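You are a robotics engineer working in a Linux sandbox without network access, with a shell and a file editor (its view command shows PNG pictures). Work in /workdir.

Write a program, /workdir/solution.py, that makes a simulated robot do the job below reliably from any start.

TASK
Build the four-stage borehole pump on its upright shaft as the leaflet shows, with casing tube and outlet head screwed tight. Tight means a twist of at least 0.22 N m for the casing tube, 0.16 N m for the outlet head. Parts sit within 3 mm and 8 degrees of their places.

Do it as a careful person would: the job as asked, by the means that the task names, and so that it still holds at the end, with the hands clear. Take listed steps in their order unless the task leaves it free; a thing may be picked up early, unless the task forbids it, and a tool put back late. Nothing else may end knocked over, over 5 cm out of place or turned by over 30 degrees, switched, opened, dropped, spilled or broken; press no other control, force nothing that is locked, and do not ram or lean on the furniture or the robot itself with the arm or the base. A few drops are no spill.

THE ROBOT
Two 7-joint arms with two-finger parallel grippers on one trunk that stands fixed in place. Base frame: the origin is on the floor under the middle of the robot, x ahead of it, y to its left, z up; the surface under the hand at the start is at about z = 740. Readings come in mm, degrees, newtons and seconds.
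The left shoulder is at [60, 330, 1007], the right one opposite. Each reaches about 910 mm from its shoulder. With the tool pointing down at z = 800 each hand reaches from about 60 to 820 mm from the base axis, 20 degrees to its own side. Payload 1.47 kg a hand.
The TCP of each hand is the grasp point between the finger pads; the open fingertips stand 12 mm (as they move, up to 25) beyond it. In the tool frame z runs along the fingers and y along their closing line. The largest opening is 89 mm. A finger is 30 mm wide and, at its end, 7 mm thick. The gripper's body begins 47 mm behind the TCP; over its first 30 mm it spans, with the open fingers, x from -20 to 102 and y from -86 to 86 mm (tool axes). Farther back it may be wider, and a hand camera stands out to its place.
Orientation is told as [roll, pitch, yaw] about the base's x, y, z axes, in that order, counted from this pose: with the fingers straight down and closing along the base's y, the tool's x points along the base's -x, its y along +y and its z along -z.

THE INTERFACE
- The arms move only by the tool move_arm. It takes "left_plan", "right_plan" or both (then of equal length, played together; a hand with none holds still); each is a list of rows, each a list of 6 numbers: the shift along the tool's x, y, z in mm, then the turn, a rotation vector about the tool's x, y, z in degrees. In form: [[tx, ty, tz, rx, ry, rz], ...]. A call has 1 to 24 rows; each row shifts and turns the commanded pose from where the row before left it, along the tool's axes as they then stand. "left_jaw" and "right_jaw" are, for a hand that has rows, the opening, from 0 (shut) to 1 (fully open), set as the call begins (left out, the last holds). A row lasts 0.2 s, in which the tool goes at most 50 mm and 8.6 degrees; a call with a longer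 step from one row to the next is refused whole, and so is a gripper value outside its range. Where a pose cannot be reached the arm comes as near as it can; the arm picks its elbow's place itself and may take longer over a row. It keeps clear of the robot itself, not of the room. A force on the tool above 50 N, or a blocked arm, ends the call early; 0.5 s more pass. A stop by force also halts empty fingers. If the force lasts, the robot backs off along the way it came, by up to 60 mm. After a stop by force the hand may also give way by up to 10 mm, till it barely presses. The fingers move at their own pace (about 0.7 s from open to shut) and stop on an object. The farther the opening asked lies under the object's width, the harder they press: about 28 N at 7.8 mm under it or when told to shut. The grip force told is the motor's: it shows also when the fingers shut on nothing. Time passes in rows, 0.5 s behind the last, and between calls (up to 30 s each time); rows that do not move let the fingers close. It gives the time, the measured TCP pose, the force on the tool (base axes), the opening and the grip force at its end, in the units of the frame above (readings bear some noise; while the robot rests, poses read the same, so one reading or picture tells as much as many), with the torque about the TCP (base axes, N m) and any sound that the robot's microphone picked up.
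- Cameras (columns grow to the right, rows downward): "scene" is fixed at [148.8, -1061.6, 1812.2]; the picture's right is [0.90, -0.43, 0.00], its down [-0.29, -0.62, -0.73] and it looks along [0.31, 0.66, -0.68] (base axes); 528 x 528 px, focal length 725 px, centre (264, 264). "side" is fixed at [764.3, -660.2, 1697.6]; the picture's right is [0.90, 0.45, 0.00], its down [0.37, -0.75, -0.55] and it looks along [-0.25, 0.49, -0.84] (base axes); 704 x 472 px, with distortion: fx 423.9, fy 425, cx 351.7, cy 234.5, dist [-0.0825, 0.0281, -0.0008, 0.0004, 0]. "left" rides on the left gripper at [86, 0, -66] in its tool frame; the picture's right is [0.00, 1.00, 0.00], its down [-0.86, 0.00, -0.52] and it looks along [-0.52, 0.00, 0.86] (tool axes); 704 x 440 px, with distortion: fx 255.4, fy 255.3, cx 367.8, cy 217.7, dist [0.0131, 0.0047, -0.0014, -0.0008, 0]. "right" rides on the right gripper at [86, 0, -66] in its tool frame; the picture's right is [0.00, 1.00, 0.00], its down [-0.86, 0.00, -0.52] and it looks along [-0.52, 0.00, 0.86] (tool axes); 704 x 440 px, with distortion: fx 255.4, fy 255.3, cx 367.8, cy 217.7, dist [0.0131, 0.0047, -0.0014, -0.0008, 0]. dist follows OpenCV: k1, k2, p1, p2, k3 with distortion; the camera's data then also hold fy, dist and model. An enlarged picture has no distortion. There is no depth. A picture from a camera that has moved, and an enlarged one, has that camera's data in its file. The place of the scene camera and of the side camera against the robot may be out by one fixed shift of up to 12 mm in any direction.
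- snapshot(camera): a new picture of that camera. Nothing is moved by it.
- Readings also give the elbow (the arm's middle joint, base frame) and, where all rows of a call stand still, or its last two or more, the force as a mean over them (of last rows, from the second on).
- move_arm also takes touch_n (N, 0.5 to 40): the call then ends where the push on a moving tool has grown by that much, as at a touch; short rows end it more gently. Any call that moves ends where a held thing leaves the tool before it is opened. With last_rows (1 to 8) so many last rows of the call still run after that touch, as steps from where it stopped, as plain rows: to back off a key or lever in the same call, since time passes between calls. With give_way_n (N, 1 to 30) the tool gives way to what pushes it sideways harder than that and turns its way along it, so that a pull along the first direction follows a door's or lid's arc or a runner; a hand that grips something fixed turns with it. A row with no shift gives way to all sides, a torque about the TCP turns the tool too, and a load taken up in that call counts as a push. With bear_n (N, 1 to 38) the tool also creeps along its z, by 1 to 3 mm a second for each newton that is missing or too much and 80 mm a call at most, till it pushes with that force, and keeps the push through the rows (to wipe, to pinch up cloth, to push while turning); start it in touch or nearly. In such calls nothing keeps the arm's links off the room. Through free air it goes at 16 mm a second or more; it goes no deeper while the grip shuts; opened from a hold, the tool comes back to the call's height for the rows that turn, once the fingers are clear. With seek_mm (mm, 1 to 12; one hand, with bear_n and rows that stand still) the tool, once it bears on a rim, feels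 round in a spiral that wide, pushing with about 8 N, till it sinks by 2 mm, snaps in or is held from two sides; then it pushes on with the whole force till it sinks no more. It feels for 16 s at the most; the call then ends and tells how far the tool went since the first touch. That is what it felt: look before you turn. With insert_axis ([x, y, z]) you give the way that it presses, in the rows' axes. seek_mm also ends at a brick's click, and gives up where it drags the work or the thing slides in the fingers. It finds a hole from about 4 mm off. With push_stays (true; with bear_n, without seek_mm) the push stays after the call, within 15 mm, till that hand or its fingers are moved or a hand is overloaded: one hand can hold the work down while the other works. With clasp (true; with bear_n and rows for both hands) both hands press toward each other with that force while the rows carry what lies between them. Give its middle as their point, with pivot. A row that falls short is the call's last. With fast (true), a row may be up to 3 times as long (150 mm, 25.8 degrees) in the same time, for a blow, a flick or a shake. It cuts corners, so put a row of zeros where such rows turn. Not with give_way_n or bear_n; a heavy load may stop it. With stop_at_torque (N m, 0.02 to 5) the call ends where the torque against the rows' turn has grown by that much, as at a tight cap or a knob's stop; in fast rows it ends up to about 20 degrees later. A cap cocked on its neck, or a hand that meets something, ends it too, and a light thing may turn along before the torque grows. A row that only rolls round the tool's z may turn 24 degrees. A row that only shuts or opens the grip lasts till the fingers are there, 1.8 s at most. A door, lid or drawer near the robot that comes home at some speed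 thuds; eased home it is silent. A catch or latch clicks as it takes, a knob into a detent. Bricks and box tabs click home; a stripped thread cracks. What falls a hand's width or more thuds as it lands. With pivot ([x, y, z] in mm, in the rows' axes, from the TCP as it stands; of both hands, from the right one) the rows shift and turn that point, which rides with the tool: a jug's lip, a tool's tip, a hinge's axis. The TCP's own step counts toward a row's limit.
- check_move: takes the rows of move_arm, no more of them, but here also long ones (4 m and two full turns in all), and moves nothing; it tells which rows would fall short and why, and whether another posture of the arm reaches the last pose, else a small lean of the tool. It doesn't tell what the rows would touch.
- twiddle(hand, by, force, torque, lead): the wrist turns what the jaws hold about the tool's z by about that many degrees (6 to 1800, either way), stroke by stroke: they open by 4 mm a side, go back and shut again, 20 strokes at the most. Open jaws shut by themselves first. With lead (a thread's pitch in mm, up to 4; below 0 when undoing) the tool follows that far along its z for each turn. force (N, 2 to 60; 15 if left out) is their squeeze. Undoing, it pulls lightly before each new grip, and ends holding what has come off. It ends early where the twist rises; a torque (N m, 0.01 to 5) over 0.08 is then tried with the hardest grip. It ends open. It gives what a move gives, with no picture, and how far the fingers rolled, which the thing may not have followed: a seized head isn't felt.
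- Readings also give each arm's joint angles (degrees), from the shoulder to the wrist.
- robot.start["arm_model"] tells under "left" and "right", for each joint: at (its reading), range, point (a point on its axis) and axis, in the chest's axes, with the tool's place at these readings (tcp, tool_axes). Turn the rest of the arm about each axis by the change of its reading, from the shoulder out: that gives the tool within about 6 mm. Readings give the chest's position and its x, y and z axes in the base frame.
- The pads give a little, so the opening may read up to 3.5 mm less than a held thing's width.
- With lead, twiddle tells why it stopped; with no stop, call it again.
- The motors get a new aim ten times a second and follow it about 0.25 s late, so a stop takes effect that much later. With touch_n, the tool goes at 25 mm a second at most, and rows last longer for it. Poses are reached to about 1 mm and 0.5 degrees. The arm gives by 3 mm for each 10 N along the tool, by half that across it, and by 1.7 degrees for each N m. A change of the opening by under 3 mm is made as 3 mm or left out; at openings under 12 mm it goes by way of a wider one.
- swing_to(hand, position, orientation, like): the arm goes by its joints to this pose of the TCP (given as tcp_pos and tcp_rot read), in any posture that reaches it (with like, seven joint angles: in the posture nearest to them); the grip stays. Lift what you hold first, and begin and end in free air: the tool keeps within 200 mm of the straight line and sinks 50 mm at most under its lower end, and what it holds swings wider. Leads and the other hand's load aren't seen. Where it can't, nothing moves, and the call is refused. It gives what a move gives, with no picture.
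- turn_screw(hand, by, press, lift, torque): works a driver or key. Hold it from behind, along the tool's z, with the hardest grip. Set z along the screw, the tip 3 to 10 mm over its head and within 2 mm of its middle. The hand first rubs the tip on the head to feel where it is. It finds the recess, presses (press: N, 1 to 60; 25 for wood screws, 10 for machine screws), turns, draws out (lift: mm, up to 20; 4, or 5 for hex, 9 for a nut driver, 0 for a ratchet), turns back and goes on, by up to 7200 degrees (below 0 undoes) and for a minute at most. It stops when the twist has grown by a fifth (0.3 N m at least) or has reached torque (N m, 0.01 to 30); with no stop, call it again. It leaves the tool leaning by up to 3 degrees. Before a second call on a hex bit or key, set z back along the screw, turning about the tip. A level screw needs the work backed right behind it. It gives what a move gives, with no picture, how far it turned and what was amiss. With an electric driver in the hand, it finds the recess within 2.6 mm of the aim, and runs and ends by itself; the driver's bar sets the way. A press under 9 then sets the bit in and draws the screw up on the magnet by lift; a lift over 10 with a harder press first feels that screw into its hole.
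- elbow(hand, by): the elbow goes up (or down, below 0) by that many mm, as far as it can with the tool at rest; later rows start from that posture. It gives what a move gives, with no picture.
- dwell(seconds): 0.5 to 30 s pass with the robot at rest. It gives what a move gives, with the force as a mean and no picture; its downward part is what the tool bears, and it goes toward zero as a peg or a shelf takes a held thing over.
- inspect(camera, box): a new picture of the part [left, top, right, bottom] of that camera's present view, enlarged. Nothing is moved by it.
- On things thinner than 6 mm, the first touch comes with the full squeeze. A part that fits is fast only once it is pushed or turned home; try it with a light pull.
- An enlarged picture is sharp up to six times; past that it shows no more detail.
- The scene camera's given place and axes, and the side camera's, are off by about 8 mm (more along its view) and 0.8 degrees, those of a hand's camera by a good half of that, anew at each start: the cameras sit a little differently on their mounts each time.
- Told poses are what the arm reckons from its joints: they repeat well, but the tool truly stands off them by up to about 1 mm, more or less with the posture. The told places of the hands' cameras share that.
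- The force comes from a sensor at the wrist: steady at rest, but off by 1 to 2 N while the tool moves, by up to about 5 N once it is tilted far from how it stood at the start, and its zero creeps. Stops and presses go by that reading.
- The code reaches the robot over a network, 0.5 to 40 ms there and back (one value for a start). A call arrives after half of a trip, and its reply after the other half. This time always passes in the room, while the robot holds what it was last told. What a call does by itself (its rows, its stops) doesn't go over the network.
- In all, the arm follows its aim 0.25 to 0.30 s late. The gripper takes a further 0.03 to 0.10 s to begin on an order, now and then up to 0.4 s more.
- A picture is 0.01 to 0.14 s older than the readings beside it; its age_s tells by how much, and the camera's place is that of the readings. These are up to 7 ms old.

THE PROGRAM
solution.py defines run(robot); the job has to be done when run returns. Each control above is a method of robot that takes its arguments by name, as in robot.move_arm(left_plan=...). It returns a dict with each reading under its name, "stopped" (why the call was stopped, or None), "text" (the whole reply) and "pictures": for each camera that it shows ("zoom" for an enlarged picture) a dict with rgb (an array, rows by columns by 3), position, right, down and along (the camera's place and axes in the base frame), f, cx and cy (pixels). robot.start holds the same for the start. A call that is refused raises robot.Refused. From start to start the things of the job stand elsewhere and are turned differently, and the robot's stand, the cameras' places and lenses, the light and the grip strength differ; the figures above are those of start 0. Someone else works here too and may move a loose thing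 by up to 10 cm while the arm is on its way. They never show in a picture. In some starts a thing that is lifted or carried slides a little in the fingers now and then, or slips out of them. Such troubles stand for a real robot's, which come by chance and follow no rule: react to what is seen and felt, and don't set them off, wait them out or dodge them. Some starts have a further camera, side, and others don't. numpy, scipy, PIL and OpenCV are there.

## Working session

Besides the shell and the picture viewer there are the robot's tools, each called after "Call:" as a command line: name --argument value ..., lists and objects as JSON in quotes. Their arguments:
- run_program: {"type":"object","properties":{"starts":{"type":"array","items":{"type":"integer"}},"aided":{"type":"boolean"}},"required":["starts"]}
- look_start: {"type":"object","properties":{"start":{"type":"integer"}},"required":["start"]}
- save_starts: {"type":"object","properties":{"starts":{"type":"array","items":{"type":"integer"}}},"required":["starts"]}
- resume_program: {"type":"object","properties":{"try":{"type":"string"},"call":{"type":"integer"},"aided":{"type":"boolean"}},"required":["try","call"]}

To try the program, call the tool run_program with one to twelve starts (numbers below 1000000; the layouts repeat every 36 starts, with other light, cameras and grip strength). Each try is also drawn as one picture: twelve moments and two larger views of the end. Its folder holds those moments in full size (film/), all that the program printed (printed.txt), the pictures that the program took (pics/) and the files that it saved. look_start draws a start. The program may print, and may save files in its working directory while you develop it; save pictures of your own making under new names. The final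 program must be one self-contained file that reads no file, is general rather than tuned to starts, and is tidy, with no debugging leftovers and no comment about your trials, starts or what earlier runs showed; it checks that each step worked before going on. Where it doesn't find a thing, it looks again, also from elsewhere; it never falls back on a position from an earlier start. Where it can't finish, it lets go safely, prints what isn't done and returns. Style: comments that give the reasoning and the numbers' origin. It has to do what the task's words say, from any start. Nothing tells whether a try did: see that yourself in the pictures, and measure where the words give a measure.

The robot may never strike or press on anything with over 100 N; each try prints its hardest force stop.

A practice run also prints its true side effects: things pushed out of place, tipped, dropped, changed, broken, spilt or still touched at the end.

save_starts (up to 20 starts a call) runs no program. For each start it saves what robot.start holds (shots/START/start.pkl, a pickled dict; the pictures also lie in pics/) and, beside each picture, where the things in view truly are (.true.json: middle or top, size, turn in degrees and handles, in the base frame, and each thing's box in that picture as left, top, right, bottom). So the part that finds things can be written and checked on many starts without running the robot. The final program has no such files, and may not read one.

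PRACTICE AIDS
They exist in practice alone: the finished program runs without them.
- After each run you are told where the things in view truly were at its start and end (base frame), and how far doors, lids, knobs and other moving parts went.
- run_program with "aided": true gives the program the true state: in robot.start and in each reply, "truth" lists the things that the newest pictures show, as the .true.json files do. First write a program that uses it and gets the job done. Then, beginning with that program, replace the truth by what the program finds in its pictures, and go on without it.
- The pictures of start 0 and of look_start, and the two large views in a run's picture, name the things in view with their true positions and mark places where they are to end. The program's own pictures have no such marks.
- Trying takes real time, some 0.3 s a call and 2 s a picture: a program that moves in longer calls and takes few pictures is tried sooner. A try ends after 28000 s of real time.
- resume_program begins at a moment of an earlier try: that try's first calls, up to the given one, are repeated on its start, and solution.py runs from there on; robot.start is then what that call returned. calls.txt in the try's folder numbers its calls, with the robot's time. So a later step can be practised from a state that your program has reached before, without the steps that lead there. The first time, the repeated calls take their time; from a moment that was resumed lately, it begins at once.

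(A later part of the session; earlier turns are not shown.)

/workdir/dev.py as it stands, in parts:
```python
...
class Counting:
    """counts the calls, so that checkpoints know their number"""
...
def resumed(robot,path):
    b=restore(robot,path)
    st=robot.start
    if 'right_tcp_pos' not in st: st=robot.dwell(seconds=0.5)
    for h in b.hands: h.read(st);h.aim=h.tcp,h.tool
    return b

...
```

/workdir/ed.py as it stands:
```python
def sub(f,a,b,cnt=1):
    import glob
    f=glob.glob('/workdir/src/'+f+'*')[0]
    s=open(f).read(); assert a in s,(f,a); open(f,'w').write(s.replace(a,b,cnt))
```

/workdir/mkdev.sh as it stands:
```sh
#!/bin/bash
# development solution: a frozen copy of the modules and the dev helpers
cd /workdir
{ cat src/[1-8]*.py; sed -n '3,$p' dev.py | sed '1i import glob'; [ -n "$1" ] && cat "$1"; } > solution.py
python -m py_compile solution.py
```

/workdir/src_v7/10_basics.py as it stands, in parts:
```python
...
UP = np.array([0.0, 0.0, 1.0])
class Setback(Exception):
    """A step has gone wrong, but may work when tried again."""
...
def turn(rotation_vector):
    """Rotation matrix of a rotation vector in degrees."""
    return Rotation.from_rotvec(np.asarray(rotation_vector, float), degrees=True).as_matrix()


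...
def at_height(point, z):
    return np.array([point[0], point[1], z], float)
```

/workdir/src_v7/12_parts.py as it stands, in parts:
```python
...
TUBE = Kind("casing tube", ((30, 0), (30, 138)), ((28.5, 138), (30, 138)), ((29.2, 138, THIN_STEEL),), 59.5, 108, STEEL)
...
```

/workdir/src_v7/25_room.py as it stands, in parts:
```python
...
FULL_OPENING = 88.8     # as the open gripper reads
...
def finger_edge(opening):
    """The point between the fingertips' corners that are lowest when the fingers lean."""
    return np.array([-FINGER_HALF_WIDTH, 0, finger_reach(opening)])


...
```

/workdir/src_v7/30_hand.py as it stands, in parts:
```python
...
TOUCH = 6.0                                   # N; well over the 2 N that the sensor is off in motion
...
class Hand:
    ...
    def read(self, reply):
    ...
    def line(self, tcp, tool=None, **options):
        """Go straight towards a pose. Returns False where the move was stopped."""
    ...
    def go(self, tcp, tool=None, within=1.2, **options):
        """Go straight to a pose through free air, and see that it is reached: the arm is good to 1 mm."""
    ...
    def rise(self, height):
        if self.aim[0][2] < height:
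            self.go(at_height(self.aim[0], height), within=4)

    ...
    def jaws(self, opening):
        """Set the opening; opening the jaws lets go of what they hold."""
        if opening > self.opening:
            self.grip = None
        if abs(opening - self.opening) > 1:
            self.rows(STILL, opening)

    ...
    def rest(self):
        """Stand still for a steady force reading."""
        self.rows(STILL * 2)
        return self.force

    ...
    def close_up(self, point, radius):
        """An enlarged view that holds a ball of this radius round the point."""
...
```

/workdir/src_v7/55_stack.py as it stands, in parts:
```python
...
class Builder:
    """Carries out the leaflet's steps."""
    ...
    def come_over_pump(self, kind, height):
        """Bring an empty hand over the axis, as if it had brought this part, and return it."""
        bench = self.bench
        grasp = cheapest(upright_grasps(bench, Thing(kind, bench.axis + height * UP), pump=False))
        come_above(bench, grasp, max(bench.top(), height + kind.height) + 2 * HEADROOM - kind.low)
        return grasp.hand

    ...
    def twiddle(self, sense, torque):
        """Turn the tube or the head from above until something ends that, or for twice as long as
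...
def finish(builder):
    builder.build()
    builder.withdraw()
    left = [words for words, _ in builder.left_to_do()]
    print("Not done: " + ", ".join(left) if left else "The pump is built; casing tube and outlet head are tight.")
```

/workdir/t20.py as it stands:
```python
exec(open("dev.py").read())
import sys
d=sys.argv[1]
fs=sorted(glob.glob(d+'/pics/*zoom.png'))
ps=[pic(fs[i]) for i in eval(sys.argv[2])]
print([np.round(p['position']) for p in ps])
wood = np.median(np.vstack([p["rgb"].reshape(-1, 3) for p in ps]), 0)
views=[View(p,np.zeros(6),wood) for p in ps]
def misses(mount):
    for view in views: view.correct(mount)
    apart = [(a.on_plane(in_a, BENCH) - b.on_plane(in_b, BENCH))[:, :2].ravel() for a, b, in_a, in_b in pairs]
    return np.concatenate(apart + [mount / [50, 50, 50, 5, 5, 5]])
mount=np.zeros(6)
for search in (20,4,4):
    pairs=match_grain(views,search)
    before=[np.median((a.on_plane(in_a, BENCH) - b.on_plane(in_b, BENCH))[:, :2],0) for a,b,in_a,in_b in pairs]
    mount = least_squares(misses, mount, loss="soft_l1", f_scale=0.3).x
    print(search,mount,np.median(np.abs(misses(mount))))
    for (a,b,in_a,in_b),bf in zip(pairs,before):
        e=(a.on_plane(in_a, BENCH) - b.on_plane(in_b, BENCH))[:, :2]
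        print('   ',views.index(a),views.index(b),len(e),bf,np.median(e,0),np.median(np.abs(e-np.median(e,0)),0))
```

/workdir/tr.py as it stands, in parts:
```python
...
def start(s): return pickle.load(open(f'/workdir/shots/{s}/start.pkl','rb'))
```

```bash
cd /workdir; for f in runs/0[5-6]*/log.txt; do grep -h "^calibrated" $f | sed -E 's/.*\] ([0-9.inf]+) \[.*/\1/' | tr '\n' ' '; echo " $f"; done | sort -u -k1,2 | awk '{print $1; print $2}' | grep -v runs | sort -n | tr '\n' ' '; echo; python t20.py runs/069_start81 "[0,1,2,3,4,5,12,13,14,15,16,17]" | grep -v "^    ";  python t20.py runs/069_start81 "[12,13,14,15,16,17]" | grep -v "^    "; python t20.py runs/069_start81 "[64,65,66,67,68,69,76,77,78,79,80,81]" | grep -v "^    "
```

```text
       0.12 0.12 0.13 0.14 0.14 0.14 0.14 0.15 0.15 0.15 0.15 0.15 0.15 0.16 0.16 0.16 0.16 0.16 0.16 0.17 0.17 0.18 0.18 0.18 0.18 0.18 0.18 0.18 0.19 0.19 0.19 0.19 0.19 0.19 0.2 0.2 0.2 0.2 0.2 0.2 0.2 0.21 0.21 0.21 0.21 0.22 0.22 0.22 0.22 0.22 0.22 0.23 0.23 0.23 0.23 0.23 0.23 0.23 0.24 0.24 0.24 0.24 0.24 0.25 0.26 0.26 0.26 0.27 0.28 0.3 0.33 0.36 0.38 0.4 0.45 0.56 0.58 0.58 0.66 0.71 
[array([ 431., -420., 1130.]), array([ 741., -400., 1119.]), array([ 560., -300., 1060.]), array([ 722., -149., 1119.]), array([ 560.,  -80., 1179.]), array([ 430., -150., 1130.]), array([ 401., -279., 1079.]), array([ 601., -470., 1080.]), array([ 801., -330., 1100.]), array([ 660., -249., 1060.]), array([ 681.,    1., 1079.]), array([ 440.,    1., 1080.])]
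20 [-2.99  0.67  5.76  0.42  0.37 -0.07] 0.7297927247051916
4 [-3.06  0.69  5.78  0.43  0.38 -0.08] 0.7143524290458458
4 [-3.06  0.69  5.78  0.43  0.38 -0.08] 0.7162607347402457
[array([ 401., -279., 1079.]), array([ 601., -470., 1080.]), array([ 801., -330., 1100.]), array([ 660., -249., 1060.]), array([ 681.,    1., 1079.]), array([ 440.,    1., 1080.])]
20 [-2.13 -0.42  5.5   0.2   0.33  0.08] 0.3387110532545421
4 [-2.2  -0.39  5.52  0.21  0.34  0.07] 0.3486847303368563
4 [-2.2  -0.4   5.52  0.2   0.34  0.07] 0.3472366768398558
[array([ 431., -420., 1130.]), array([ 742., -399., 1119.]), array([ 561., -299., 1060.]), array([ 722., -149., 1120.]), array([ 560.,  -79., 1180.]), array([ 431., -150., 1130.]), array([ 402., -280., 1080.]), array([ 601., -471., 1080.]), array([ 800., -330., 1099.]), array([ 661., -250., 1059.]), array([ 681.,    1., 1080.]), array([ 440.,    1., 1079.])]
20 [-3.29  0.61  5.63  0.38  0.38 -0.02] 0.5947849445490192
4 [-3.33  0.56  5.63  0.37  0.39 -0.03] 0.5851921122305299
4 [-3.32  0.55  5.63  0.37  0.39 -0.03] 0.5818572853566479
```

```bash
cd /workdir; python - <<'EOF'
from ed import sub
sub('30','''        if error < 0.6:
''','''        # The arm's own errors leave up to about 1 mm; the more they do, the more pictures have to even them out.
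        if error < 0.1 * len(pictures):
''')
sub('40','''        if self.axis is None:
            raise Setback("the pump's base is not found")
''','''        if any(hand.wood is None for hand in self.hands):
            raise Setback("the cameras cannot be calibrated")
        if self.axis is None:
            raise Setback("the pump's base is not found")
''')
EOF
cat > e12.py <<'EOF'

def run(robot):
    robot=Counting(robot);b=Builder(robot)
    short=abs(robot.start['pictures']['right']['position'][2]-1207.4)<2
    class Stop(BaseException): pass
    if short:
        def fit(): raise Stop
        b.fit=fit
    t=b.take_off
    def take_off():
        try: t()
        except Setback as why:
            print(why); raise Stop
        raise Stop
    b.take_off=take_off
    try: finish(b)
    except Stop: pass
EOF
./mkdev.sh e12.py
```

```text
(no output)
```

Call:
run_program --starts '[81,94]'

```text
start 81: the program crashed; ended at 0 s after 0 calls; force stops 0; side effects: none; picture: runs/070_start81/film.png
truly, at the start (base frame, mm): strainer ring middle [589.0, 345.0, 753.0], turned -94.0 degrees; thrust spacer middle [790.0, 166.0, 746.0], turned 65.0 degrees; stage cup middle [403.0, -28.0, 748.0], turned 146.0 degrees; stage impeller middle [628.0, 23.0, 750.0], turned -78.0 degrees; stage diffuser middle [370.0, -334.0, 746.0], turned 130.0 degrees; stage cup middle [742.0, -130.0, 748.0], turned -97.0 degrees; stage impeller middle [795.0, -359.0, 750.0], turned -18.0 degrees; stage diffuser middle [507.0, -424.0, 746.0], turned 176.0 degrees; stage cup middle [679.0, 376.0, 748.0], turned 59.0 degrees; stage impeller middle [539.0, -151.0, 750.0], turned 87.0 degrees; stage diffuser middle [573.0, -228.0, 746.0], turned 1.0 degrees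; stage cup middle [603.0, 205.0, 748.0], turned -66.0 degrees; stage impeller middle [652.0, -376.0, 750.0], turned -47.0 degrees; stage diffuser middle [747.0, -5.0, 746.0], turned -36.0 degrees; bearing sleeve middle [680.0, -140.0, 745.0], turned 111.0 degrees; bearing spider middle [656.0, 99.0, 749.0], turned -23.0 degrees
truly, at the end (base frame, mm): strainer ring middle [589.0, 345.0, 753.0], turned -94.0 degrees; thrust spacer middle [790.0, 166.0, 746.0], turned 65.0 degrees; stage cup middle [403.0, -28.0, 748.0], turned 146.0 degrees; stage impeller middle [628.0, 23.0, 750.0], turned -78.0 degrees; stage diffuser middle [370.0, -334.0, 746.0], turned 130.0 degrees; stage cup middle [742.0, -130.0, 748.0], turned -97.0 degrees; stage impeller middle [795.0, -359.0, 750.0], turned -18.0 degrees; stage diffuser middle [507.0, -424.0, 746.0], turned 176.0 degrees; stage cup middle [679.0, 376.0, 748.0], turned 59.0 degrees; stage impeller middle [539.0, -151.0, 750.0], turned 87.0 degrees; stage diffuser middle [573.0, -228.0, 746.0], turned 1.0 degrees; stage cup middle [603.0, 205.0, 748.0], turned -66.0 degrees; stage impeller middle [652.0, -376.0, 750.0], turned -47.0 degrees; stage diffuser middle [747.0, -5.0, 746.0], turned -36.0 degrees; bearing sleeve middle [680.0, -140.0, 745.0], turned 111.0 degrees; bearing spider middle [656.0, 99.0, 749.0], turned -23.0 degrees
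Traceback (most recent call last):
  File "solution.py", line 1997, in run
    try: finish(b)
         ~~~~~~^^^
  File "solution.py", line 1885, in finish
    builder.build()
    ~~~~~~~~~~~~~^^
  File "solution.py", line 1574, in build
    if not failures: checkpoint(self, f"{len(self.bench.stack)}{words[0]}{words[1]}")  # dev
                     ~~~~~~~~~~^^^^^^^^^^^^^^^^^^^^^^^^^^^^^^^^^^^^^^^^^^^^^^^^^^^^^^
  File "solution.py", line 1934, in checkpoint
    with open(f'ck_{tag}_{r.n}.pkl','wb') as f: _P(f).dump(freeze(b))
                                                ~~~~~~~~~~^^^^^^^^^^^
AttributeError: Can't get local object 'run.<locals>.fit'

start 94: the program crashed; ended at 0 s after 0 calls; force stops 0; side effects: none; picture: runs/070_start94/film.png
truly, at the start (base frame, mm): strainer ring middle [473.0, 194.0, 753.0], turned 139.0 degrees; thrust spacer middle [480.0, -33.0, 746.0], turned 73.0 degrees; stage cup middle [567.0, 215.0, 748.0], turned 110.0 degrees; stage impeller middle [513.0, 89.0, 750.0], turned 165.0 degrees; stage diffuser middle [441.0, -144.0, 746.0], turned -90.0 degrees; stage cup middle [773.0, -71.0, 748.0], turned -22.0 degrees; stage impeller middle [710.0, 51.0, 750.0], turned -146.0 degrees; stage diffuser middle [440.0, -229.0, 746.0], turned 108.0 degrees; stage cup middle [621.0, 319.0, 748.0], turned 76.0 degrees; stage impeller middle [804.0, 9.0, 750.0], turned 79.0 degrees; stage diffuser middle [532.0, -129.0, 746.0], turned -90.0 degrees; stage cup middle [495.0, 302.0, 748.0], turned -110.0 degrees; stage impeller middle [507.0, -371.0, 750.0], turned 27.0 degrees; stage diffuser middle [641.0, -66.0, 746.0], turned 121.0 degrees; bearing sleeve middle [826.0, 217.0, 745.0], turned 114.0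 degrees; bearing spider middle [578.0, 424.0, 749.0], turned 109.0 degrees
truly, at the end (base frame, mm): strainer ring middle [473.0, 194.0, 753.0], turned 139.0 degrees; thrust spacer middle [480.0, -33.0, 746.0], turned 73.0 degrees; stage cup middle [567.0, 215.0, 748.0], turned 110.0 degrees; stage impeller middle [513.0, 89.0, 750.0], turned 165.0 degrees; stage diffuser middle [441.0, -144.0, 746.0], turned -90.0 degrees; stage cup middle [773.0, -71.0, 748.0], turned -22.0 degrees; stage impeller middle [710.0, 51.0, 750.0], turned -146.0 degrees; stage diffuser middle [440.0, -229.0, 746.0], turned 108.0 degrees; stage cup middle [621.0, 319.0, 748.0], turned 76.0 degrees; stage impeller middle [804.0, 9.0, 750.0], turned 79.0 degrees; stage diffuser middle [532.0, -129.0, 746.0], turned -90.0 degrees; stage cup middle [495.0, 302.0, 748.0], turned -110.0 degrees; stage impeller middle [507.0, -371.0, 750.0], turned 27.0 degrees; stage diffuser middle [641.0, -66.0, 746.0], turned 121.0 degrees; bearing sleeve middle [826.0, 217.0, 745.0], turned 114.0 degrees; bearing spider middle [578.0, 424.0, 749.0], turned 109.0 degrees
Traceback (most recent call last):
  File "solution.py", line 1997, in run
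    try: finish(b)
         ~~~~~~^^^
  File "solution.py", line 1885, in finish
    builder.build()
    ~~~~~~~~~~~~~^^
  File "solution.py", line 1574, in build
    if not failures: checkpoint(self, f"{len(self.bench.stack)}{words[0]}{words[1]}")  # dev
                     ~~~~~~~~~~^^^^^^^^^^^^^^^^^^^^^^^^^^^^^^^^^^^^^^^^^^^^^^^^^^^^^^
  File "solution.py", line 1934, in checkpoint
    with open(f'ck_{tag}_{r.n}.pkl','wb') as f: _P(f).dump(freeze(b))
                                                ~~~~~~~~~~^^^^^^^^^^^
AttributeError: Can't get local object 'run.<locals>.take_off'
```

```bash
cd /workdir; cat > e12.py <<'EOF'

def run(robot):
    robot=Counting(robot);b=Builder(robot)
    short=abs(robot.start['pictures']['right']['position'][2]-1207.4)<2
    class Stop(BaseException): pass
    if short:
        def fit(s): raise Stop
        Builder.fit=fit
    t=Builder.take_off
    def take_off(s):
        try: t(s)
        except Setback as why:
            print(why); raise Stop
        raise Stop
    Builder.take_off=take_off
    try: finish(b)
    except Stop: pass
EOF
./mkdev.sh e12.py
```

```text
(no output)
```

Call:
run_program --starts '[81,94]'

```text
start 81: the program ran to its end; ended at 94 s after 54 calls; force stops 0; side effects: none; picture: runs/071_start81/film.png
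truly, at the start (base frame, mm): strainer ring middle [589.0, 345.0, 753.0], turned -94.0 degrees; thrust spacer middle [790.0, 166.0, 746.0], turned 65.0 degrees; stage cup middle [403.0, -28.0, 748.0], turned 146.0 degrees; stage impeller middle [628.0, 23.0, 750.0], turned -78.0 degrees; stage diffuser middle [370.0, -334.0, 746.0], turned 130.0 degrees; stage cup middle [742.0, -130.0, 748.0], turned -97.0 degrees; stage impeller middle [795.0, -359.0, 750.0], turned -18.0 degrees; stage diffuser middle [507.0, -424.0, 746.0], turned 176.0 degrees; stage cup middle [679.0, 376.0, 748.0], turned 59.0 degrees; stage impeller middle [539.0, -151.0, 750.0], turned 87.0 degrees; stage diffuser middle [573.0, -228.0, 746.0], turned 1.0 degrees; stage cup middle [603.0, 205.0, 748.0], turned -66.0 degrees; stage impeller middle [652.0, -376.0, 750.0], turned -47.0 degrees; stage diffuser middle [747.0, -5.0, 746.0], turned -36.0 degrees; bearing sleeve middle [680.0, -140.0, 745.0], turned 111.0 degrees; bearing spider middle [656.0, 99.0, 749.0], turned -23.0 degrees
truly, at the end (base frame, mm): strainer ring middle [589.0, 345.0, 753.0], turned -94.0 degrees; thrust spacer middle [790.0, 166.0, 746.0], turned 65.0 degrees; stage cup middle [403.0, -28.0, 748.0], turned 146.0 degrees; stage impeller middle [628.0, 23.0, 750.0], turned -78.0 degrees; stage diffuser middle [370.0, -334.0, 746.0], turned 130.0 degrees; stage cup middle [742.0, -130.0, 748.0], turned -97.0 degrees; stage impeller middle [795.0, -359.0, 750.0], turned -18.0 degrees; stage diffuser middle [507.0, -424.0, 746.0], turned 176.0 degrees; stage cup middle [679.0, 376.0, 748.0], turned 59.0 degrees; stage impeller middle [539.0, -151.0, 750.0], turned 87.0 degrees; stage diffuser middle [573.0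, -228.0, 746.0], turned 1.0 degrees; stage cup middle [603.0, 205.0, 748.0], turned -66.0 degrees; stage impeller middle [652.0, -376.0, 750.0], turned -47.0 degrees; stage diffuser middle [747.0, -5.0, 746.0], turned -36.0 degrees; bearing sleeve middle [680.0, -140.0, 745.0], turned 111.0 degrees; bearing spider middle [656.0, 99.0, 749.0], turned -23.0 degrees

start 94: the program ran to its end; ended at 1050 s after 514 calls; force stops 0; side effects: none; picture: runs/071_start94/film.png
truly, at the start (base frame, mm): strainer ring middle [473.0, 194.0, 753.0], turned 139.0 degrees; thrust spacer middle [480.0, -33.0, 746.0], turned 73.0 degrees; stage cup middle [567.0, 215.0, 748.0], turned 110.0 degrees; stage impeller middle [513.0, 89.0, 750.0], turned 165.0 degrees; stage diffuser middle [441.0, -144.0, 746.0], turned -90.0 degrees; stage cup middle [773.0, -71.0, 748.0], turned -22.0 degrees; stage impeller middle [710.0, 51.0, 750.0], turned -146.0 degrees; stage diffuser middle [440.0, -229.0, 746.0], turned 108.0 degrees; stage cup middle [621.0, 319.0, 748.0], turned 76.0 degrees; stage impeller middle [804.0, 9.0, 750.0], turned 79.0 degrees; stage diffuser middle [532.0, -129.0, 746.0], turned -90.0 degrees; stage cup middle [495.0, 302.0, 748.0], turned -110.0 degrees; stage impeller middle [507.0, -371.0, 750.0], turned 27.0 degrees; stage diffuser middle [641.0, -66.0, 746.0], turned 121.0 degrees; bearing sleeve middle [826.0, 217.0, 745.0], turned 114.0 degrees; bearing spider middle [578.0, 424.0, 749.0], turned 109.0 degrees
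truly, at the end (base frame, mm): strainer ring middle [615.0, 41.0, 775.0], turned 119.0 degrees; thrust spacer middle [616.0, 40.0, 794.0], turned 53.0 degrees; stage cup middle [615.0, 40.0, 849.0], turned 102.0 degrees; stage impeller middle [615.0, 40.0, 855.0], turned 152.0 degrees; stage diffuser middle [615.0, 40.0, 882.0], turned -41.0 degrees; stage cup middle [615.0, 40.0, 827.0], turned 0.0 degrees; stage impeller middle [615.0, 40.0, 833.0], turned -149.0 degrees; stage diffuser middle [615.0, 40.0, 838.0], turned 131.0 degrees; stage cup middle [615.0, 40.0, 871.0], turned 49.0 degrees; stage impeller middle [615.0, 40.0, 811.0], turned 30.0 degrees; stage diffuser middle [615.0, 40.0, 860.0], turned -78.0 degrees; stage cup middle [615.0, 40.0, 805.0], turned -120.0 degrees; stage impeller middle [615.0, 40.0, 877.0], turned 34.0 degrees; stage diffuser middle [615.0, 40.0, 816.0], turned 132.0 degrees; bearing sleeve middle [615.0, 40.0, 893.0], turned 94.0 degrees; bearing spider middle [615.0, 40.0, 894.0], turned 79.0 degrees
fit the thrust spacer: it does not go home
The head finds no thread, so the tube is upside down
fit the outlet head: it slipped out of the fingers
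```

```bash
cd /workdir; grep "calibrated\|MAP" runs/071_start81/log.txt runs/071_start94/log.txt | cut -c1-200; L=runs/071_start94/log.txt; awk '/CHECKPOINT 1fi/,/CHECKPOINT 2fi/' $L | grep -v "picture\|^    \|swing" | cut -c1-240 | head -50; echo ......; awk '/CHECKPOINT 19ti/,0' $L | grep -v "picture\|^    \|swing" | cut -c1-260
```

```text
runs/071_start81/log.txt:calibrated right [-3.62, -0.07, 6.01, 0.33, 0.44, -0.09] 0.84 [152.0, 139.0, 129.0]
runs/071_start81/log.txt:calibrated left [3.93, -3.08, -1.62, 0.06, 0.05, 0.06] 0.29 [170.0, 154.0, 142.0]
runs/071_start81/log.txt:calibrated right [-3.19, 0.58, 5.65, 0.39, 0.38, -0.07] 0.64 [151.0, 138.0, 128.0]
runs/071_start81/log.txt:MAP [566.22, -58.37, 740.0] (array([830.22, -30.  , 740.  ]), np.float64(0.0)) []
runs/071_start94/log.txt:calibrated right [-5.7, -1.57, 2.32, -0.18, -0.67, -0.03] 0.23 [148.0, 120.0, 100.0]
runs/071_start94/log.txt:calibrated left [-0.63, -1.77, 1.63, -0.09, 0.38, -0.18] 0.28 [155.0, 141.0, 128.0]
runs/071_start94/log.txt:MAP [614.2, 39.4, 740.0] (array([869.78,  82.83, 740.  ]), np.float64(-1.0)) []
runs/071_start94/log.txt:MAP [614.66, 39.36, 740.0] (array([870.14,  76.83, 740.  ]), np.float64(-1.0)) []
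runs/071_start94/log.txt:MAP [614.61, 40.7, 740.0] (array([869.12,  78.84, 740.  ]), np.float64(-1.0)) []
CHECKPOINT 1fi 46
TAKE thrust spacer [479.15, -32.44, 740.0] [0.0, 0.0, 1.0] right heading 15.0 lean 50.0 32.5 1.32 slant [0.0, 0.0, 1.0]
  rows right 47 102.6 2 {} tcp [600.6, 47.5, 999.7] err [-1.01, -0.1, -0.3] j [69, 30, -29, 87, -33, 57, 89] F [-1.3, -1.0, -0.7] w 88.9  
  rows right 49 107.5 2 {} tcp [468.4, -34.8, 947.3] err [-0.12, 0.49, 0.26] j [61, 5, -3, 138, 85, -32, -52] F [-1.7, -1.1, -0.1] w 88.9  
  located [0.44, -0.81, 0.0] 0.97 True
  rows right 52 110.0 3 {'right_jaw': 0.365990990990991} tcp [468.9, -36.1, 845.1] err [-0.07, 0.0, 0.06] j [55, 20, 0, 146, 49, -40, -13] F [-1.5, -1.2, 0.0] w 32.4  
  rows right 53 113.5 2 {'touch_n': 6.0} tcp [468.4, -36.4, 769.8] err [-0.57, -0.3, -0.24] j [51, 36, 2, 144, 38, -50, -1] F [-1.3, -0.9, 0.0] w 32.4  
  located [-0.15, 0.49, 0.0] 0.96 True
  rows right 55 114.8 1 {'right_jaw': 0.0} tcp [468.4, -36.3, 769.8] err [-0.57, -0.2, -0.24] j [51, 36, 2, 144, 38, -50, -1] F [-1.5, -0.9, -0.1] w 16.6  
  shut 16.6
  rows right 56 117.1 5 {} tcp [469.9, -37.2, 946.8] err [0.93, -1.1, -0.03] j [62, 5, -4, 138, 84, -31, -52] F [-1.3, -1.1, -0.1] w 16.6  
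  carry 0.0 2.27
  rows right 57 119.6 4 {} tcp [580.0, 30.3, 942.9] err [0.15, 0.05, 1.1] j [52, 26, -1, 102, 105, -27, -82] F [-1.5, -1.3, 0.0] w 16.6  
  held [0.05, -0.1, 0.0] 0.93
  axis right [0.47, -0.52, 0.0] -30.0 0.98
  rows right 60 120.7 1 {} tcp [603.8, 35.7, 939.7] err [0.06, -0.42, 0.9] j [47, 30, 2, 95, 109, -28, -88] F [-1.2, -1.0, -0.5] w 16.6  
  rows right 61 123.5 4 {'touch_n': 6.0} tcp [603.9, 36.0, 891.9] err [0.16, -0.12, 96.98] j [61, 34, -14, 104, 91, -20, -62] F [-0.8, -0.2, -0.4] w 16.6 TOUCH 
  down True 74.08 [0.11, -0.13, 122.08]
  held [0.4, 0.4, 0.0] 0.76
  rows right 63 124.4 1 {} tcp [603.2, 36.5, 894.8] err [-0.19, 0.77, -0.1] j [60, 34, -14, 104, 92, -20, -64] F [0.4, 0.6, -0.9] w 16.6  
  rows right 64 125.7 3 {'touch_n': 6.0} tcp [603.8, 36.3, 885.0] err [0.41, 0.57, 89.1] j [61, 35, -15, 106, 85, -20, -55] F [-0.8, -0.4, -0.7] w 16.6 TOUCH 
  down True 67.18 [0.4, 0.59, 115.18]
  held [0.25, -0.15, 0.0] 0.63
  rows right 66 126.6 1 {} tcp [603.2, 36.6, 888.1] err [0.05, 0.74, 0.1] j [62, 34, -15, 105, 87, -19, -57] F [1.1, 0.8, -1.5] w 16.6  
  rows right 67 127.9 3 {'touch_n': 6.0} tcp [603.0, 36.5, 881.8] err [-0.15, 0.64, 86.1] j [60, 34, -12, 108, 78, -21, -48] F [0.3, 0.7, 0.3] w 16.6 TOUCH 
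  down True 64.07 [0.01, 0.82, 112.07]
  held [0.1, -0.3, 0.0] 0.6
PUT thrust spacer 48.0 64.07
SETBACK fit the thrust spacer it does not go home
  rows right 69 129.0 2 {} tcp [602.0, 35.6, 945.4] err [-1.0, -0.9, -1.39] j [47, 30, 2, 94, 112, -28, -92] F [-1.5, -0.9, -0.2] w 16.6  
SET DOWN thrust spacer 6.47 [540.0, -240.0, 740.0] 75.0 [0.0, -0.0, 1.0]
  rows right 70 131.9 8 {} tcp [525.9, -237.9, 845.2] err [-2.3, -1.4, 0.4] j [50, 20, -15, 149, 58, -39, -10] F [-1.4, -1.2, -0.3] w 16.6  
  rows right 71 135.9 3 {'touch_n': 6.0} tcp [526.6, -238.6, 770.0] err [-1.6, -2.1, 22.2] j [43, 36, -11, 147, 45, -47, 8] F [-1.8, -0.6, 0.7] w 16.6 TOUCH 
  stood [-1.68, -2.26, 0.14]
  rows right 72 137.2 1 {'right_jaw': 1.0} tcp [526.6, -238.6, 769.9] err [0.0, 0.0, -0.1] j [43, 36, -11, 147, 45, -47, 8] F [-1.4, -0.6, 0.0] w 88.9  
  rows right 73 138.5 3 {} tcp [526.4, -238.5, 860.0] err [-0.2, 0.1, 0.2] j [51, 17, -16, 148, 63, -38, -15] F [-1.3, -0.5, -0.1] w 88.9  
  rows left 74 139.3 1 {'left_jaw': 1.0} tcp [379.9, 449.8, 1099.7] err [-0.1, -0.2, -0.3] j [-20, -39, 0, 133, 0, 71, 0] F [0.0, -0.3, 0.4] w 88.9  
  leaflet 965
  traces casing tube 5 [260.21, 205.52, 740.0, 6.0] [260.41, -218.98, 740.0, 4.86] [288.02, 41.41, 740.0, 3.95] [569.26, 582.54, 740.0, 3.82] [850.31, -250.46, 740.0, 3.29]
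  lying casing tube [845.56, -253.3, -10.19, 0.75] [550.31, 597.6, -0.09, 0.33]
MAP [614.66, 39.36, 740.0] (array([870.14,  76.83, 740.  ]), np.float64(-1.0)) []
TAKE thrust spacer [537.48, -241.5, 740.0] [0.0, 0.0, 1.0] left heading 255.0 lean 44.0 32.5 0.56 slant [0.0, 0.0, 1.0]
  located [-0.89, 0.67, 0.0] 0.96 True
  rows left 103 200.2 3 {'left_jaw': 0.365990990990991} tcp [538.7, -233.1, 845.8] err [-0.07, -0.4, -0.08] j [26, 53, 24, 73, 33, 42, -90] F [0.1, 1.4, -1.2] w 32.8  
  rows left 104 203.8 2 {'touch_n': 6.0} tcp [538.8, -233.1, 771.3] err [0.03, -0.4, 0.42] j [26, 62, 25, 71, 33, 37, -95] F [0.2, 1.5, -1.1] w 32.8  
  located [0.4, -0.35, 0.0] 0.95 True
  rows left 106 204.8 1 {'left_jaw': 0.0} tcp [539.0, -233.1, 771.4] err [0.23, -0.4, 0.52] j [26, 62, 25, 71, 33, 37, -95] F [0.2, 1.3, -0.8] w 16.6  
  shut 16.6
  rows left 107 206.5 5 {} tcp [539.2, -232.7, 948.0] err [0.43, -0.0, -0.4] j [26, 45, 22, 70, 32, 51, -82] F [0.2, 1.4, -1.0] w 16.6  
  carry 10.0 2.37
......
CHECKPOINT 19ti 441
  rows right 444 693.9 2 {'touch_n': 6.0, 'right_jaw': 0.8952702702702703} tcp [614.5, 41.1, 917.7] err [-0.1, -0.05, 0.1] j [32, 44, 2, 62, -2, 74, -1] F [-0.2, -0.2, 0.2] w 79.9  
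  twiddle right 445 743.5 720.0 tcp [614.8, 40.0, 915.7] err [0.2, -1.15, -1.9] j [29, 44, 8, 62, -6, 75, 2] F [-0.1, -0.3, 0.3] w 75.2  
  twiddle right 446 770.1 350.0 tcp [615.3, 39.4, 914.7] err [0.5, -0.6, -1.0] j [39, 45, -10, 61, 7, 75, 107] F [-0.1, -0.2, 0.2] w 74.9 the twist at the wrist rose to the torque asked for 
  EVENT 770.1 [615.3, 39.4, 914.7] the twist at the wrist rose to the torque asked for []
SCREWED casing tube 1070.0 the twist at the wrist rose to the torque asked for
  rows right 447 771.0 1 {'right_jaw': 1.0} tcp [615.2, 39.4, 914.7] err [-0.1, 0.0, 0.0] j [39, 45, -10, 61, 7, 75, 107] F [-0.2, -0.2, 0.2] w 88.9  
  rows right 448 772.0 2 {} tcp [615.0, 38.9, 974.5] err [-0.3, -0.5, -0.2] j [38, 45, -10, 50, 7, 85, 108] F [-0.1, -0.3, 0.3] w 88.9  
CHECKPOINT 19fi 448
TAKE outlet head [640.66, -277.33, 740.0] [0.0, 0.0, 1.0] right heading 75.0 lean 44.0 58 1.56 slant [0.0, 0.0, 1.0]
  faces 0.88 0.55
  located [0.44, 0.0, 0.0] 0.88 True
  rows right 452 779.8 4 {'right_jaw': 0.6531531531531531} tcp [639.4, -285.9, 869.4] err [0.28, -1.16, -0.2] j [-24, 28, 18, 106, 47, 53, -115] F [-0.6, -1.0, -0.2] w 58.0  
  rows right 453 783.5 2 {'touch_n': 6.0} tcp [639.6, -284.8, 794.9] err [0.48, -0.06, 0.3] j [-24, 36, 18, 106, 49, 46, -122] F [-0.7, -0.9, 0.1] w 58.0  
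  located [-0.44, -0.1, 0.0] 0.8 True
  rows right 455 785.5 1 {'right_jaw': 0.0} tcp [639.0, -285.7, 794.9] err [-0.12, -0.96, 0.3] j [-24, 36, 18, 106, 49, 46, -122] F [-1.9, -2.2, 0.4] w 41.0  
  shut 41.0
  rows right 456 787.4 6 {} tcp [639.0, -285.0, 999.8] err [-0.12, -0.26, -0.46] j [-26, 17, 18, 100, 43, 66, -103] F [-0.6, -1.1, -4.1] w 41.0  
  carry 0.0 1.11
  rows right 457 790.4 7 {} tcp [600.8, -11.6, 995.4] err [0.24, -0.37, 0.2] j [-4, 16, 29, 108, 45, 39, -84] F [-0.5, -0.9, -3.8] w 41.0  
  held [-0.4, -0.35, 0.0] 0.76
  axis right [0.05, -1.33, 0.0] 30.0 0.68
  rows right 460 791.9 2 {} tcp [613.0, 30.5, 992.5] err [0.14, -1.52, 0.3] j [1, 21, 29, 102, 40, 36, -78] F [-0.8, -0.9, -3.9] w 41.0  
  rows right 461 793.6 2 {} tcp [613.3, 32.2, 992.3] err [0.44, 0.18, 0.1] j [1, 21, 29, 101, 40, 36, -77] F [-0.6, -1.1, -3.8] w 41.0  
  rows right 462 795.5 2 {'touch_n': 6.0} tcp [613.1, 31.5, 969.3] err [0.24, -0.52, 17.89] j [1, 23, 29, 103, 41, 33, -80] F [-0.6, -0.9, -2.7] w 41.0 TOUCH 
  down True -4.21 [0.17, -0.61, 174.39]
  held [0.35, 0.4, 0.0] 0.78
PUT outlet head 178.6 -4.21
REJECT 1 the head finds no thread, so the tube is upside down
  rows right 464 796.7 1 {} tcp [613.1, 31.9, 999.8] err [0.0, 0.4, -0.46] j [1, 21, 29, 101, 39, 36, -77] F [-0.6, -0.8, -3.9] w 41.0  
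SET DOWN outlet head 30.24 [620.0, -140.0, 740.0] 205.3 [0.0, 0.0, 1.0]
  rows right 465 799.5 8 {} tcp [610.3, -142.5, 998.9] err [-1.55, -0.23, -1.3] j [7, 0, 10, 132, -19, 4, 21] F [-1.1, -0.8, -3.6] w 41.0  
  rows right 466 805.6 6 {'touch_n': 6.0} tcp [610.7, -142.0, 864.1] err [-1.15, 0.27, 91.2] j [64, 32, -58, 130, -56, -27, 68] F [-1.5, -0.5, 0.0] w 0.0 stopped in row 4 (right hand): the held thing left the tool; the commanded pose is now the measured one 
  EVENT 805.6 [610.7, -142.0, 864.1] stopped in row 4 (right hand): the held thing left the tool; the commanded pose is now the measured one []
LOST right [610.7, -142.0, 864.1] 0.0
SETBACK fit the outlet head it slipped out of the fingers
  rows right 467 806.6 1 {'right_jaw': 0.11261261261261261} tcp [610.7, -141.9, 864.5] err [0.0, 0.1, 0.4] j [63, 31, -58, 130, -56, -27, 69] F [-1.2, -0.7, 0.2] w 10.1  
  rows right 468 808.7 3 {} tcp [610.4, -142.2, 974.6] err [-0.3, -0.2, -0.7] j [12, 3, 3, 133, -32, 0, 32] F [-0.9, -1.0, 0.1] w 10.1  
  rows left 469 809.5 1 {'left_jaw': 1.0} tcp [380.0, 449.8, 1100.0] err [0.0, -0.2, 0.0] j [-20, -39, 0, 133, 0, 71, 0] F [0.7, -0.1, -0.1] w 88.9  
  rows right 470 810.8 1 {'right_jaw': 1.0} tcp [610.5, -142.2, 974.1] err [-0.2, -0.2, -1.2] j [12, 3, 3, 133, -32, 0, 32] F [-1.1, -0.5, 0.1] w 88.6  
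  leaflet 997
MAP [614.61, 40.7, 740.0] (array([869.12,  78.84, 740.  ]), np.float64(-1.0)) []
  rows right 498 853.8 2 {'touch_n': 6.0, 'right_jaw': 0.8952702702702703} tcp [614.7, 41.1, 914.0] err [0.09, 0.4, 0.7] j [33, 44, 1, 63, -1, 74, -1] F [0.2, -0.1, 0.2] w 79.6  
  twiddle right 499 917.4 -720.0 tcp [615.0, 39.9, 917.4] err [0.39, -0.8, 4.1] j [31, 45, 5, 60, -3, 76, 0] F [0.0, 0.2, -0.1] w 74.2  
  twiddle right 500 980.3 -720.0 tcp [615.1, 40.4, 920.8] err [0.1, 0.5, 3.4] j [30, 44, 6, 60, -4, 76, 0] F [0.2, 0.3, 0.4] w 74.2  
  twiddle right 501 1017.2 -530.0 tcp [617.1, 40.1, 926.6] err [2.0, -0.3, 5.8] j [16, 49, 34, 57, -25, 81, -161] F [0.0, 0.6, -2.2] w 59.0 it has come off its thread and is still held 
  EVENT 1017.2 [617.1, 40.1, 926.6] it has come off its thread and is still held []
SCREWED casing tube 1970.0 it has come off its thread and is still held
  rows right 502 1018.4 1 {'right_jaw': 1.0} tcp [617.1, 40.0, 927.3] err [0.0, -0.1, 0.7] j [16, 49, 34, 57, -25, 81, -161] F [0.2, 0.6, 0.2] w 88.9  
  rows right 503 1019.4 2 {} tcp [616.8, 39.1, 987.8] err [-0.3, -1.0, 0.5] j [20, 51, 33, 43, -25, 92, -163] F [0.0, 0.4, 0.5] w 88.9  
  rows right 505 1023.4 1 {'right_jaw': 0.8051801801801802} tcp [614.5, 36.9, 995.4] err [0.41, 0.18, 0.05] j [12, 23, 16, 95, 45, 46, -85] F [-0.4, -0.2, -0.1] w 72.0  
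  rows right 506 1026.8 2 {'touch_n': 6.0} tcp [614.1, 37.0, 925.7] err [0.01, 0.28, 0.35] j [11, 28, 18, 99, 49, 39, -93] F [-0.4, 0.3, -0.1] w 72.0  
  rows right 507 1028.3 1 {'right_jaw': 0.0} tcp [614.1, 36.7, 925.3] err [0.01, -0.02, -0.05] j [11, 28, 17, 99, 49, 39, -93] F [-0.1, -0.3, 0.2] w 59.0  
  shut 59.0
  rows right 508 1034.4 4 {'touch_n': 12.0} tcp [614.2, 36.8, 1063.7] err [0.11, 0.08, -0.05] j [11, 20, 15, 89, 40, 53, -78] F [-0.1, -0.3, -2.8] w 59.0  
  rows right 509 1035.3 1 {} tcp [613.9, 36.1, 1078.5] err [-0.19, -0.62, -0.7] j [11, 20, 15, 87, 39, 55, -76] F [-0.4, -0.4, -2.4] w 59.0  
SET DOWN casing tube 34.3 [520.0, -300.0, 740.0] 205.0 [-0.0, -0.0, -1.0]
  rows right 510 1038.2 9 {} tcp [519.5, -303.7, 1079.3] err [0.01, 0.0, 0.2] j [-14, -3, -3, 110, 43, 84, -109] F [-0.3, 0.1, -2.7] w 59.0  
  rows right 511 1047.4 6 {'touch_n': 6.0} tcp [520.3, -303.1, 872.6] err [0.81, 0.6, 20.5] j [-13, 11, -2, 126, 52, 62, -131] F [-0.5, -0.2, -2.5] w 59.0 TOUCH 
  stood [0.63, 0.51, -1.6]
  rows right 512 1048.6 1 {'right_jaw': 1.0} tcp [520.1, -303.8, 872.7] err [-0.2, -0.7, 0.1] j [-13, 11, -2, 126, 52, 62, -131] F [-0.5, -0.3, -0.1] w 88.9  
  rows right 513 1049.7 3 {} tcp [519.0, -303.7, 963.3] err [-1.3, -0.6, -0.8] j [-13, 2, -3, 122, 47, 71, -120] F [-0.7, -0.1, 0.0] w 88.9  
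  rows left 514 1050.5 1 {'left_jaw': 1.0} tcp [379.8, 450.2, 1100.0] err [-0.2, 0.2, 0.0] j [-20, -39, 0, 133, 0, 70, -1] F [0.9, -0.4, 1.0] w 88.9  
```

```bash
cd /workdir; sed -n 490,510p runs/069_start94/calls.txt | tr '\n' ';'; cat > solution.py <<'EOF'
def show(r):
    print(r["t"], r["right_tcp_pos"], r["right_contact_force"], r["right_ft_torque"], r["right_grip_width"], r["right_finger_force"], r.get("fingers rolled"), r["stopped"])
def run(robot):
    show(robot.start)
    for i in range(4):
        r = robot.twiddle(hand="right", by=-720, force=20, torque=0.66, lead=-1.5)
        show(r)
        if r["stopped"]: break
    print(r["text"])
    for i in range(6):
        r = robot.move_arm(right_plan=[[0,0,-3,0,0,0],[0]*6,[0]*6]); show(r)
EOF
```

```text
490 822.6 s move_arm;491 824.2 s move_arm;492 826.7 s swing_to;493 827.6 s move_arm;494 830.5 s move_arm;495 894.1 s twiddle;496 943.6 s twiddle;497 944.5 s move_arm;498 945.6 s move_arm;499 947.0 s move_arm;500 952.5 s swing_to;501 953.3 s move_arm;502 954.6 s move_arm;503 957.9 s move_arm;504 959.4 s move_arm;505 960.6 s move_arm;506 961.6 s move_arm;507 962.5 s move_arm;508 963.5 s move_arm;509 964.2 s move_arm;510 965.2 s move_arm;
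```

Call:
resume_program --try "069_start94" --call 494

```text
start 94: the program ran to its end; ended at 950 s after 8 calls; force stops 0; side effects: bore casing is still touched; picture: runs/072_start94/film.png
truly, at the start (base frame, mm): strainer ring middle [473.0, 194.0, 753.0], turned 139.0 degrees; thrust spacer middle [480.0, -33.0, 746.0], turned 73.0 degrees; stage cup middle [567.0, 215.0, 748.0], turned 110.0 degrees; stage impeller middle [513.0, 89.0, 750.0], turned 165.0 degrees; stage diffuser middle [441.0, -144.0, 746.0], turned -90.0 degrees; stage cup middle [773.0, -71.0, 748.0], turned -22.0 degrees; stage impeller middle [710.0, 51.0, 750.0], turned -146.0 degrees; stage diffuser middle [440.0, -229.0, 746.0], turned 108.0 degrees; stage cup middle [621.0, 319.0, 748.0], turned 76.0 degrees; stage impeller middle [804.0, 9.0, 750.0], turned 79.0 degrees; stage diffuser middle [532.0, -129.0, 746.0], turned -90.0 degrees; stage cup middle [495.0, 302.0, 748.0], turned -110.0 degrees; stage impeller middle [507.0, -371.0, 750.0], turned 27.0 degrees; stage diffuser middle [641.0, -66.0, 746.0], turned 121.0 degrees; bearing sleeve middle [826.0, 217.0, 745.0], turned 114.0 degrees; bearing spider middle [578.0, 424.0, 749.0], turned 109.0 degrees
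truly, at the end (base frame, mm): strainer ring middle [616.0, 40.0, 775.0], turned 119.0 degrees; thrust spacer middle [615.0, 40.0, 794.0], turned 73.0 degrees; stage cup middle [615.0, 40.0, 827.0], turned 89.0 degrees; stage impeller middle [615.0, 40.0, 855.0], turned 152.0 degrees; stage diffuser middle [615.0, 39.0, 881.0], turned -59.0 degrees; stage cup middle [615.0, 40.0, 805.0], turned -3.0 degrees; stage impeller middle [615.0, 40.0, 833.0], turned -151.0 degrees; stage diffuser middle [615.0, 40.0, 838.0], turned 129.0 degrees; stage cup middle [615.0, 40.0, 849.0], turned 47.0 degrees; stage impeller middle [615.0, 40.0, 811.0], turned 31.0 degrees; stage diffuser middle [615.0, 40.0, 860.0], turned -79.0 degrees; stage cup middle [615.0, 40.0, 871.0], turned -131.0 degrees; stage impeller middle [615.0, 40.0, 877.0], turned 31.0 degrees; stage diffuser middle [615.0, 40.0, 816.0], turned 131.0 degrees; bearing sleeve middle [615.0, 40.0, 893.0], turned 93.0 degrees; bearing spider middle [615.0, 40.0, 894.0], turned 60.0 degrees
830.5 [614.5, 40.0, 913.2] [-0.2, 0.1, 0.3] [-0.01, -0.04, 0.01] 79.6 0.0 None None
894.1 [615.0, 40.0, 918.1] [-0.1, 0.2, -0.1] [-0.01, -0.02, 0.02] 74.2 0.0 -720.0 None
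943.6 [614.5, 39.8, 924.3] [0.1, 0.2, -2.4] [-0.02, 0.0, 0.01] 59.0 26.3 -710.0 it has come off its thread and is still held
t: 943.6
left_tcp_pos: [380.3, 450.0, 1100.7]
left_tcp_rot: [0.1, 14.8, -159.9]
left_contact_force: [0.9, -0.4, 0.4]
left_ft_torque: [0.04, 0.15, 0.02]
left_grip_width: 88.9
left_finger_force: 0.0
left_joint angles: [-20.2, -38.7, -0.4, 133.0, -0.1, 70.8, -0.4]
left_elbow: [-74.0, 280.8, 1269.1]
right_tcp_pos: [614.5, 39.8, 924.3]
right_tcp_rot: [-0.4, 0.2, 24.9]
right_contact_force: [0.1, 0.2, -2.4]
right_ft_torque: [-0.02, 0.0, 0.01]
right_grip_width: 59.0
right_finger_force: 26.3
right_joint angles: [15.6, 48.1, 33.7, 59.7, -25.3, 79.0, -159.9]
right_elbow: [289.8, -235.0, 1169.9]
chest position: [0.2, -0.0, 1007.0]
chest axes: [[1.0, 0.0, -0.0001], [0.0, 1.0, 0.0], [0.0001, 0.0, 1.0]]
fingers rolled: -710.0
strokes: 5
stopped: it has come off its thread and is still held
944.7 [614.8, 39.6, 927.6] [-0.1, 0.3, -2.4] [-0.03, -0.01, 0.01] 59.0 26.0 None None
945.9 [614.7, 39.4, 930.7] [0.0, 0.2, -2.5] [-0.01, 0.0, 0.01] 59.0 26.1 None None
947.0 [614.2, 39.8, 933.4] [-0.1, 0.1, -2.5] [0.0, -0.03, 0.02] 59.0 26.0 None None
948.2 [614.3, 39.9, 936.4] [-0.1, 0.1, -2.4] [0.0, -0.02, 0.01] 59.0 25.8 None None
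949.3 [614.2, 39.4, 939.8] [0.0, 0.3, -2.4] [-0.03, -0.01, 0.01] 59.0 25.9 None None
950.5 [614.5, 39.5, 943.1] [0.0, 0.4, -2.5] [-0.05, -0.01, 0.01] 59.0 25.5 None None
```

```bash
cd /workdir; ls runs/071_start94/ck_19*; cat > e13.py <<'EOF'

def show(h,w):
    print(w,np.round(h.tcp,1),np.round(h.force,1),np.round(h.torque,2),h.opening,(h.stopped or '')[:40])
def run(robot):
    b=resumed(robot,'/workdir/runs/071_start94/ck_19fi*.pkl');bench=b.bench;hand=b.hands[0];robot=hand.robot
    for i in range(3):
        hand.read(robot.twiddle(hand="right", by=-720, force=20, torque=0.66, lead=-1.5));hand.aim=hand.tcp,hand.tool
        if hand.stopped: break
    show(hand,'off')
    hand.jaws(FULL_OPENING); hand.rise(hand.tcp[2] + 60)
    kind=TUBE;height=51.6
    hand = b.come_over_pump(kind, height)
    tcp = bench.axis + (height + kind.low) * UP - hand.aim[1] @ finger_edge(kind.width)
    hand.go(at_height(tcp, hand.aim[0][2]), opening=kind.width + 12)
    hand.line(tcp, touch_n=TOUCH)
    hand.close_up(bench.axis+190*UP,40)
    hand.jaws(0);hand.rest();show(hand,'shut')
    p=hand.aim
    for i in range(3):
        hand.line(hand.aim[0]+1.5*UP);hand.rest();show(hand,'up')
    for i in range(5):
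        s=turn(8*UP)
        hand.line(bench.axis+s@(hand.aim[0]-bench.axis),s@hand.aim[1]);hand.rest();show(hand,'turn')
    hand.line(hand.aim[0]+50*UP,touch_n=12);hand.rest();show(hand,'lift')
EOF
./mkdev.sh e13.py
```

```text
runs/071_start94/ck_19fi_448.pkl
runs/071_start94/ck_19ti_441.pkl
```

Call:
resume_program --try "069_start94" --call 494

```text
start 94: the program ran to its end; ended at 1053 s after 29 calls; force stops 0; side effects: bore casing is still touched; picture: runs/073_start94/film.png
truly, at the start (base frame, mm): strainer ring middle [473.0, 194.0, 753.0], turned 139.0 degrees; thrust spacer middle [480.0, -33.0, 746.0], turned 73.0 degrees; stage cup middle [567.0, 215.0, 748.0], turned 110.0 degrees; stage impeller middle [513.0, 89.0, 750.0], turned 165.0 degrees; stage diffuser middle [441.0, -144.0, 746.0], turned -90.0 degrees; stage cup middle [773.0, -71.0, 748.0], turned -22.0 degrees; stage impeller middle [710.0, 51.0, 750.0], turned -146.0 degrees; stage diffuser middle [440.0, -229.0, 746.0], turned 108.0 degrees; stage cup middle [621.0, 319.0, 748.0], turned 76.0 degrees; stage impeller middle [804.0, 9.0, 750.0], turned 79.0 degrees; stage diffuser middle [532.0, -129.0, 746.0], turned -90.0 degrees; stage cup middle [495.0, 302.0, 748.0], turned -110.0 degrees; stage impeller middle [507.0, -371.0, 750.0], turned 27.0 degrees; stage diffuser middle [641.0, -66.0, 746.0], turned 121.0 degrees; bearing sleeve middle [826.0, 217.0, 745.0], turned 114.0 degrees; bearing spider middle [578.0, 424.0, 749.0], turned 109.0 degrees
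truly, at the end (base frame, mm): strainer ring middle [616.0, 40.0, 775.0], turned 119.0 degrees; stage cup middle [615.0, 40.0, 805.0], turned -2.0 degrees; valve seat middle [616.0, 40.0, 907.0], turned -142.0 degrees; valve poppet middle [616.0, 40.0, 915.0], turned -99.0 degrees; casing tube middle [616.0, 40.0, 915.0], turned 56.0 degrees; outlet head middle [620.0, -139.0, 761.0], turned 49.0 degrees; leaflet middle [964.0, 80.0, 873.0], turned -91.0 degrees
off [616.4  39.3 924.1] [0.3 0.4 0.3] [-0.05  0.03  0.02] 74.2 
shut [614.4  37.3 925.5] [ 0.3 -0.2  0.2] [0.01 0.01 0.07] 59.8 
up [614.3  37.5 925.6] [ 0.  -0.3 -2.4] [ 0.01 -0.01  0.07] 59.8 
up [613.9  36.8 927.7] [ 0.1  0.2 -2.6] [ 0.06 -0.09  0.02] 59.8 
up [614.1  37.5 929.1] [-0.4 -0.2 -2.5] [ 0.01 -0.05  0.02] 59.8 
turn [614.6  37.2 929. ] [-0.2 -0.3 -2.6] [ 0.01 -0.02  0.04] 59.8 
turn [615.3  37.2 929.1] [-0.1 -0.1 -2.6] [ 0.   -0.02  0.04] 59.8 
turn [616.4  37.2 929. ] [-0.1 -0.3 -2.6] [-0.05 -0.01  0.04] 59.8 
turn [616.6  36.9 929.1] [ 0.  -0.2 -2.6] [-0.01  0.    0.03] 59.8 
turn [616.9  37.5 928.9] [ 0.3  0.  -2.4] [-0.04  0.01  0.06] 59.8 
lift [617.3  37.5 980.1] [ 0.2  0.  -2.7] [-0.02  0.03  0.05] 59.8
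```

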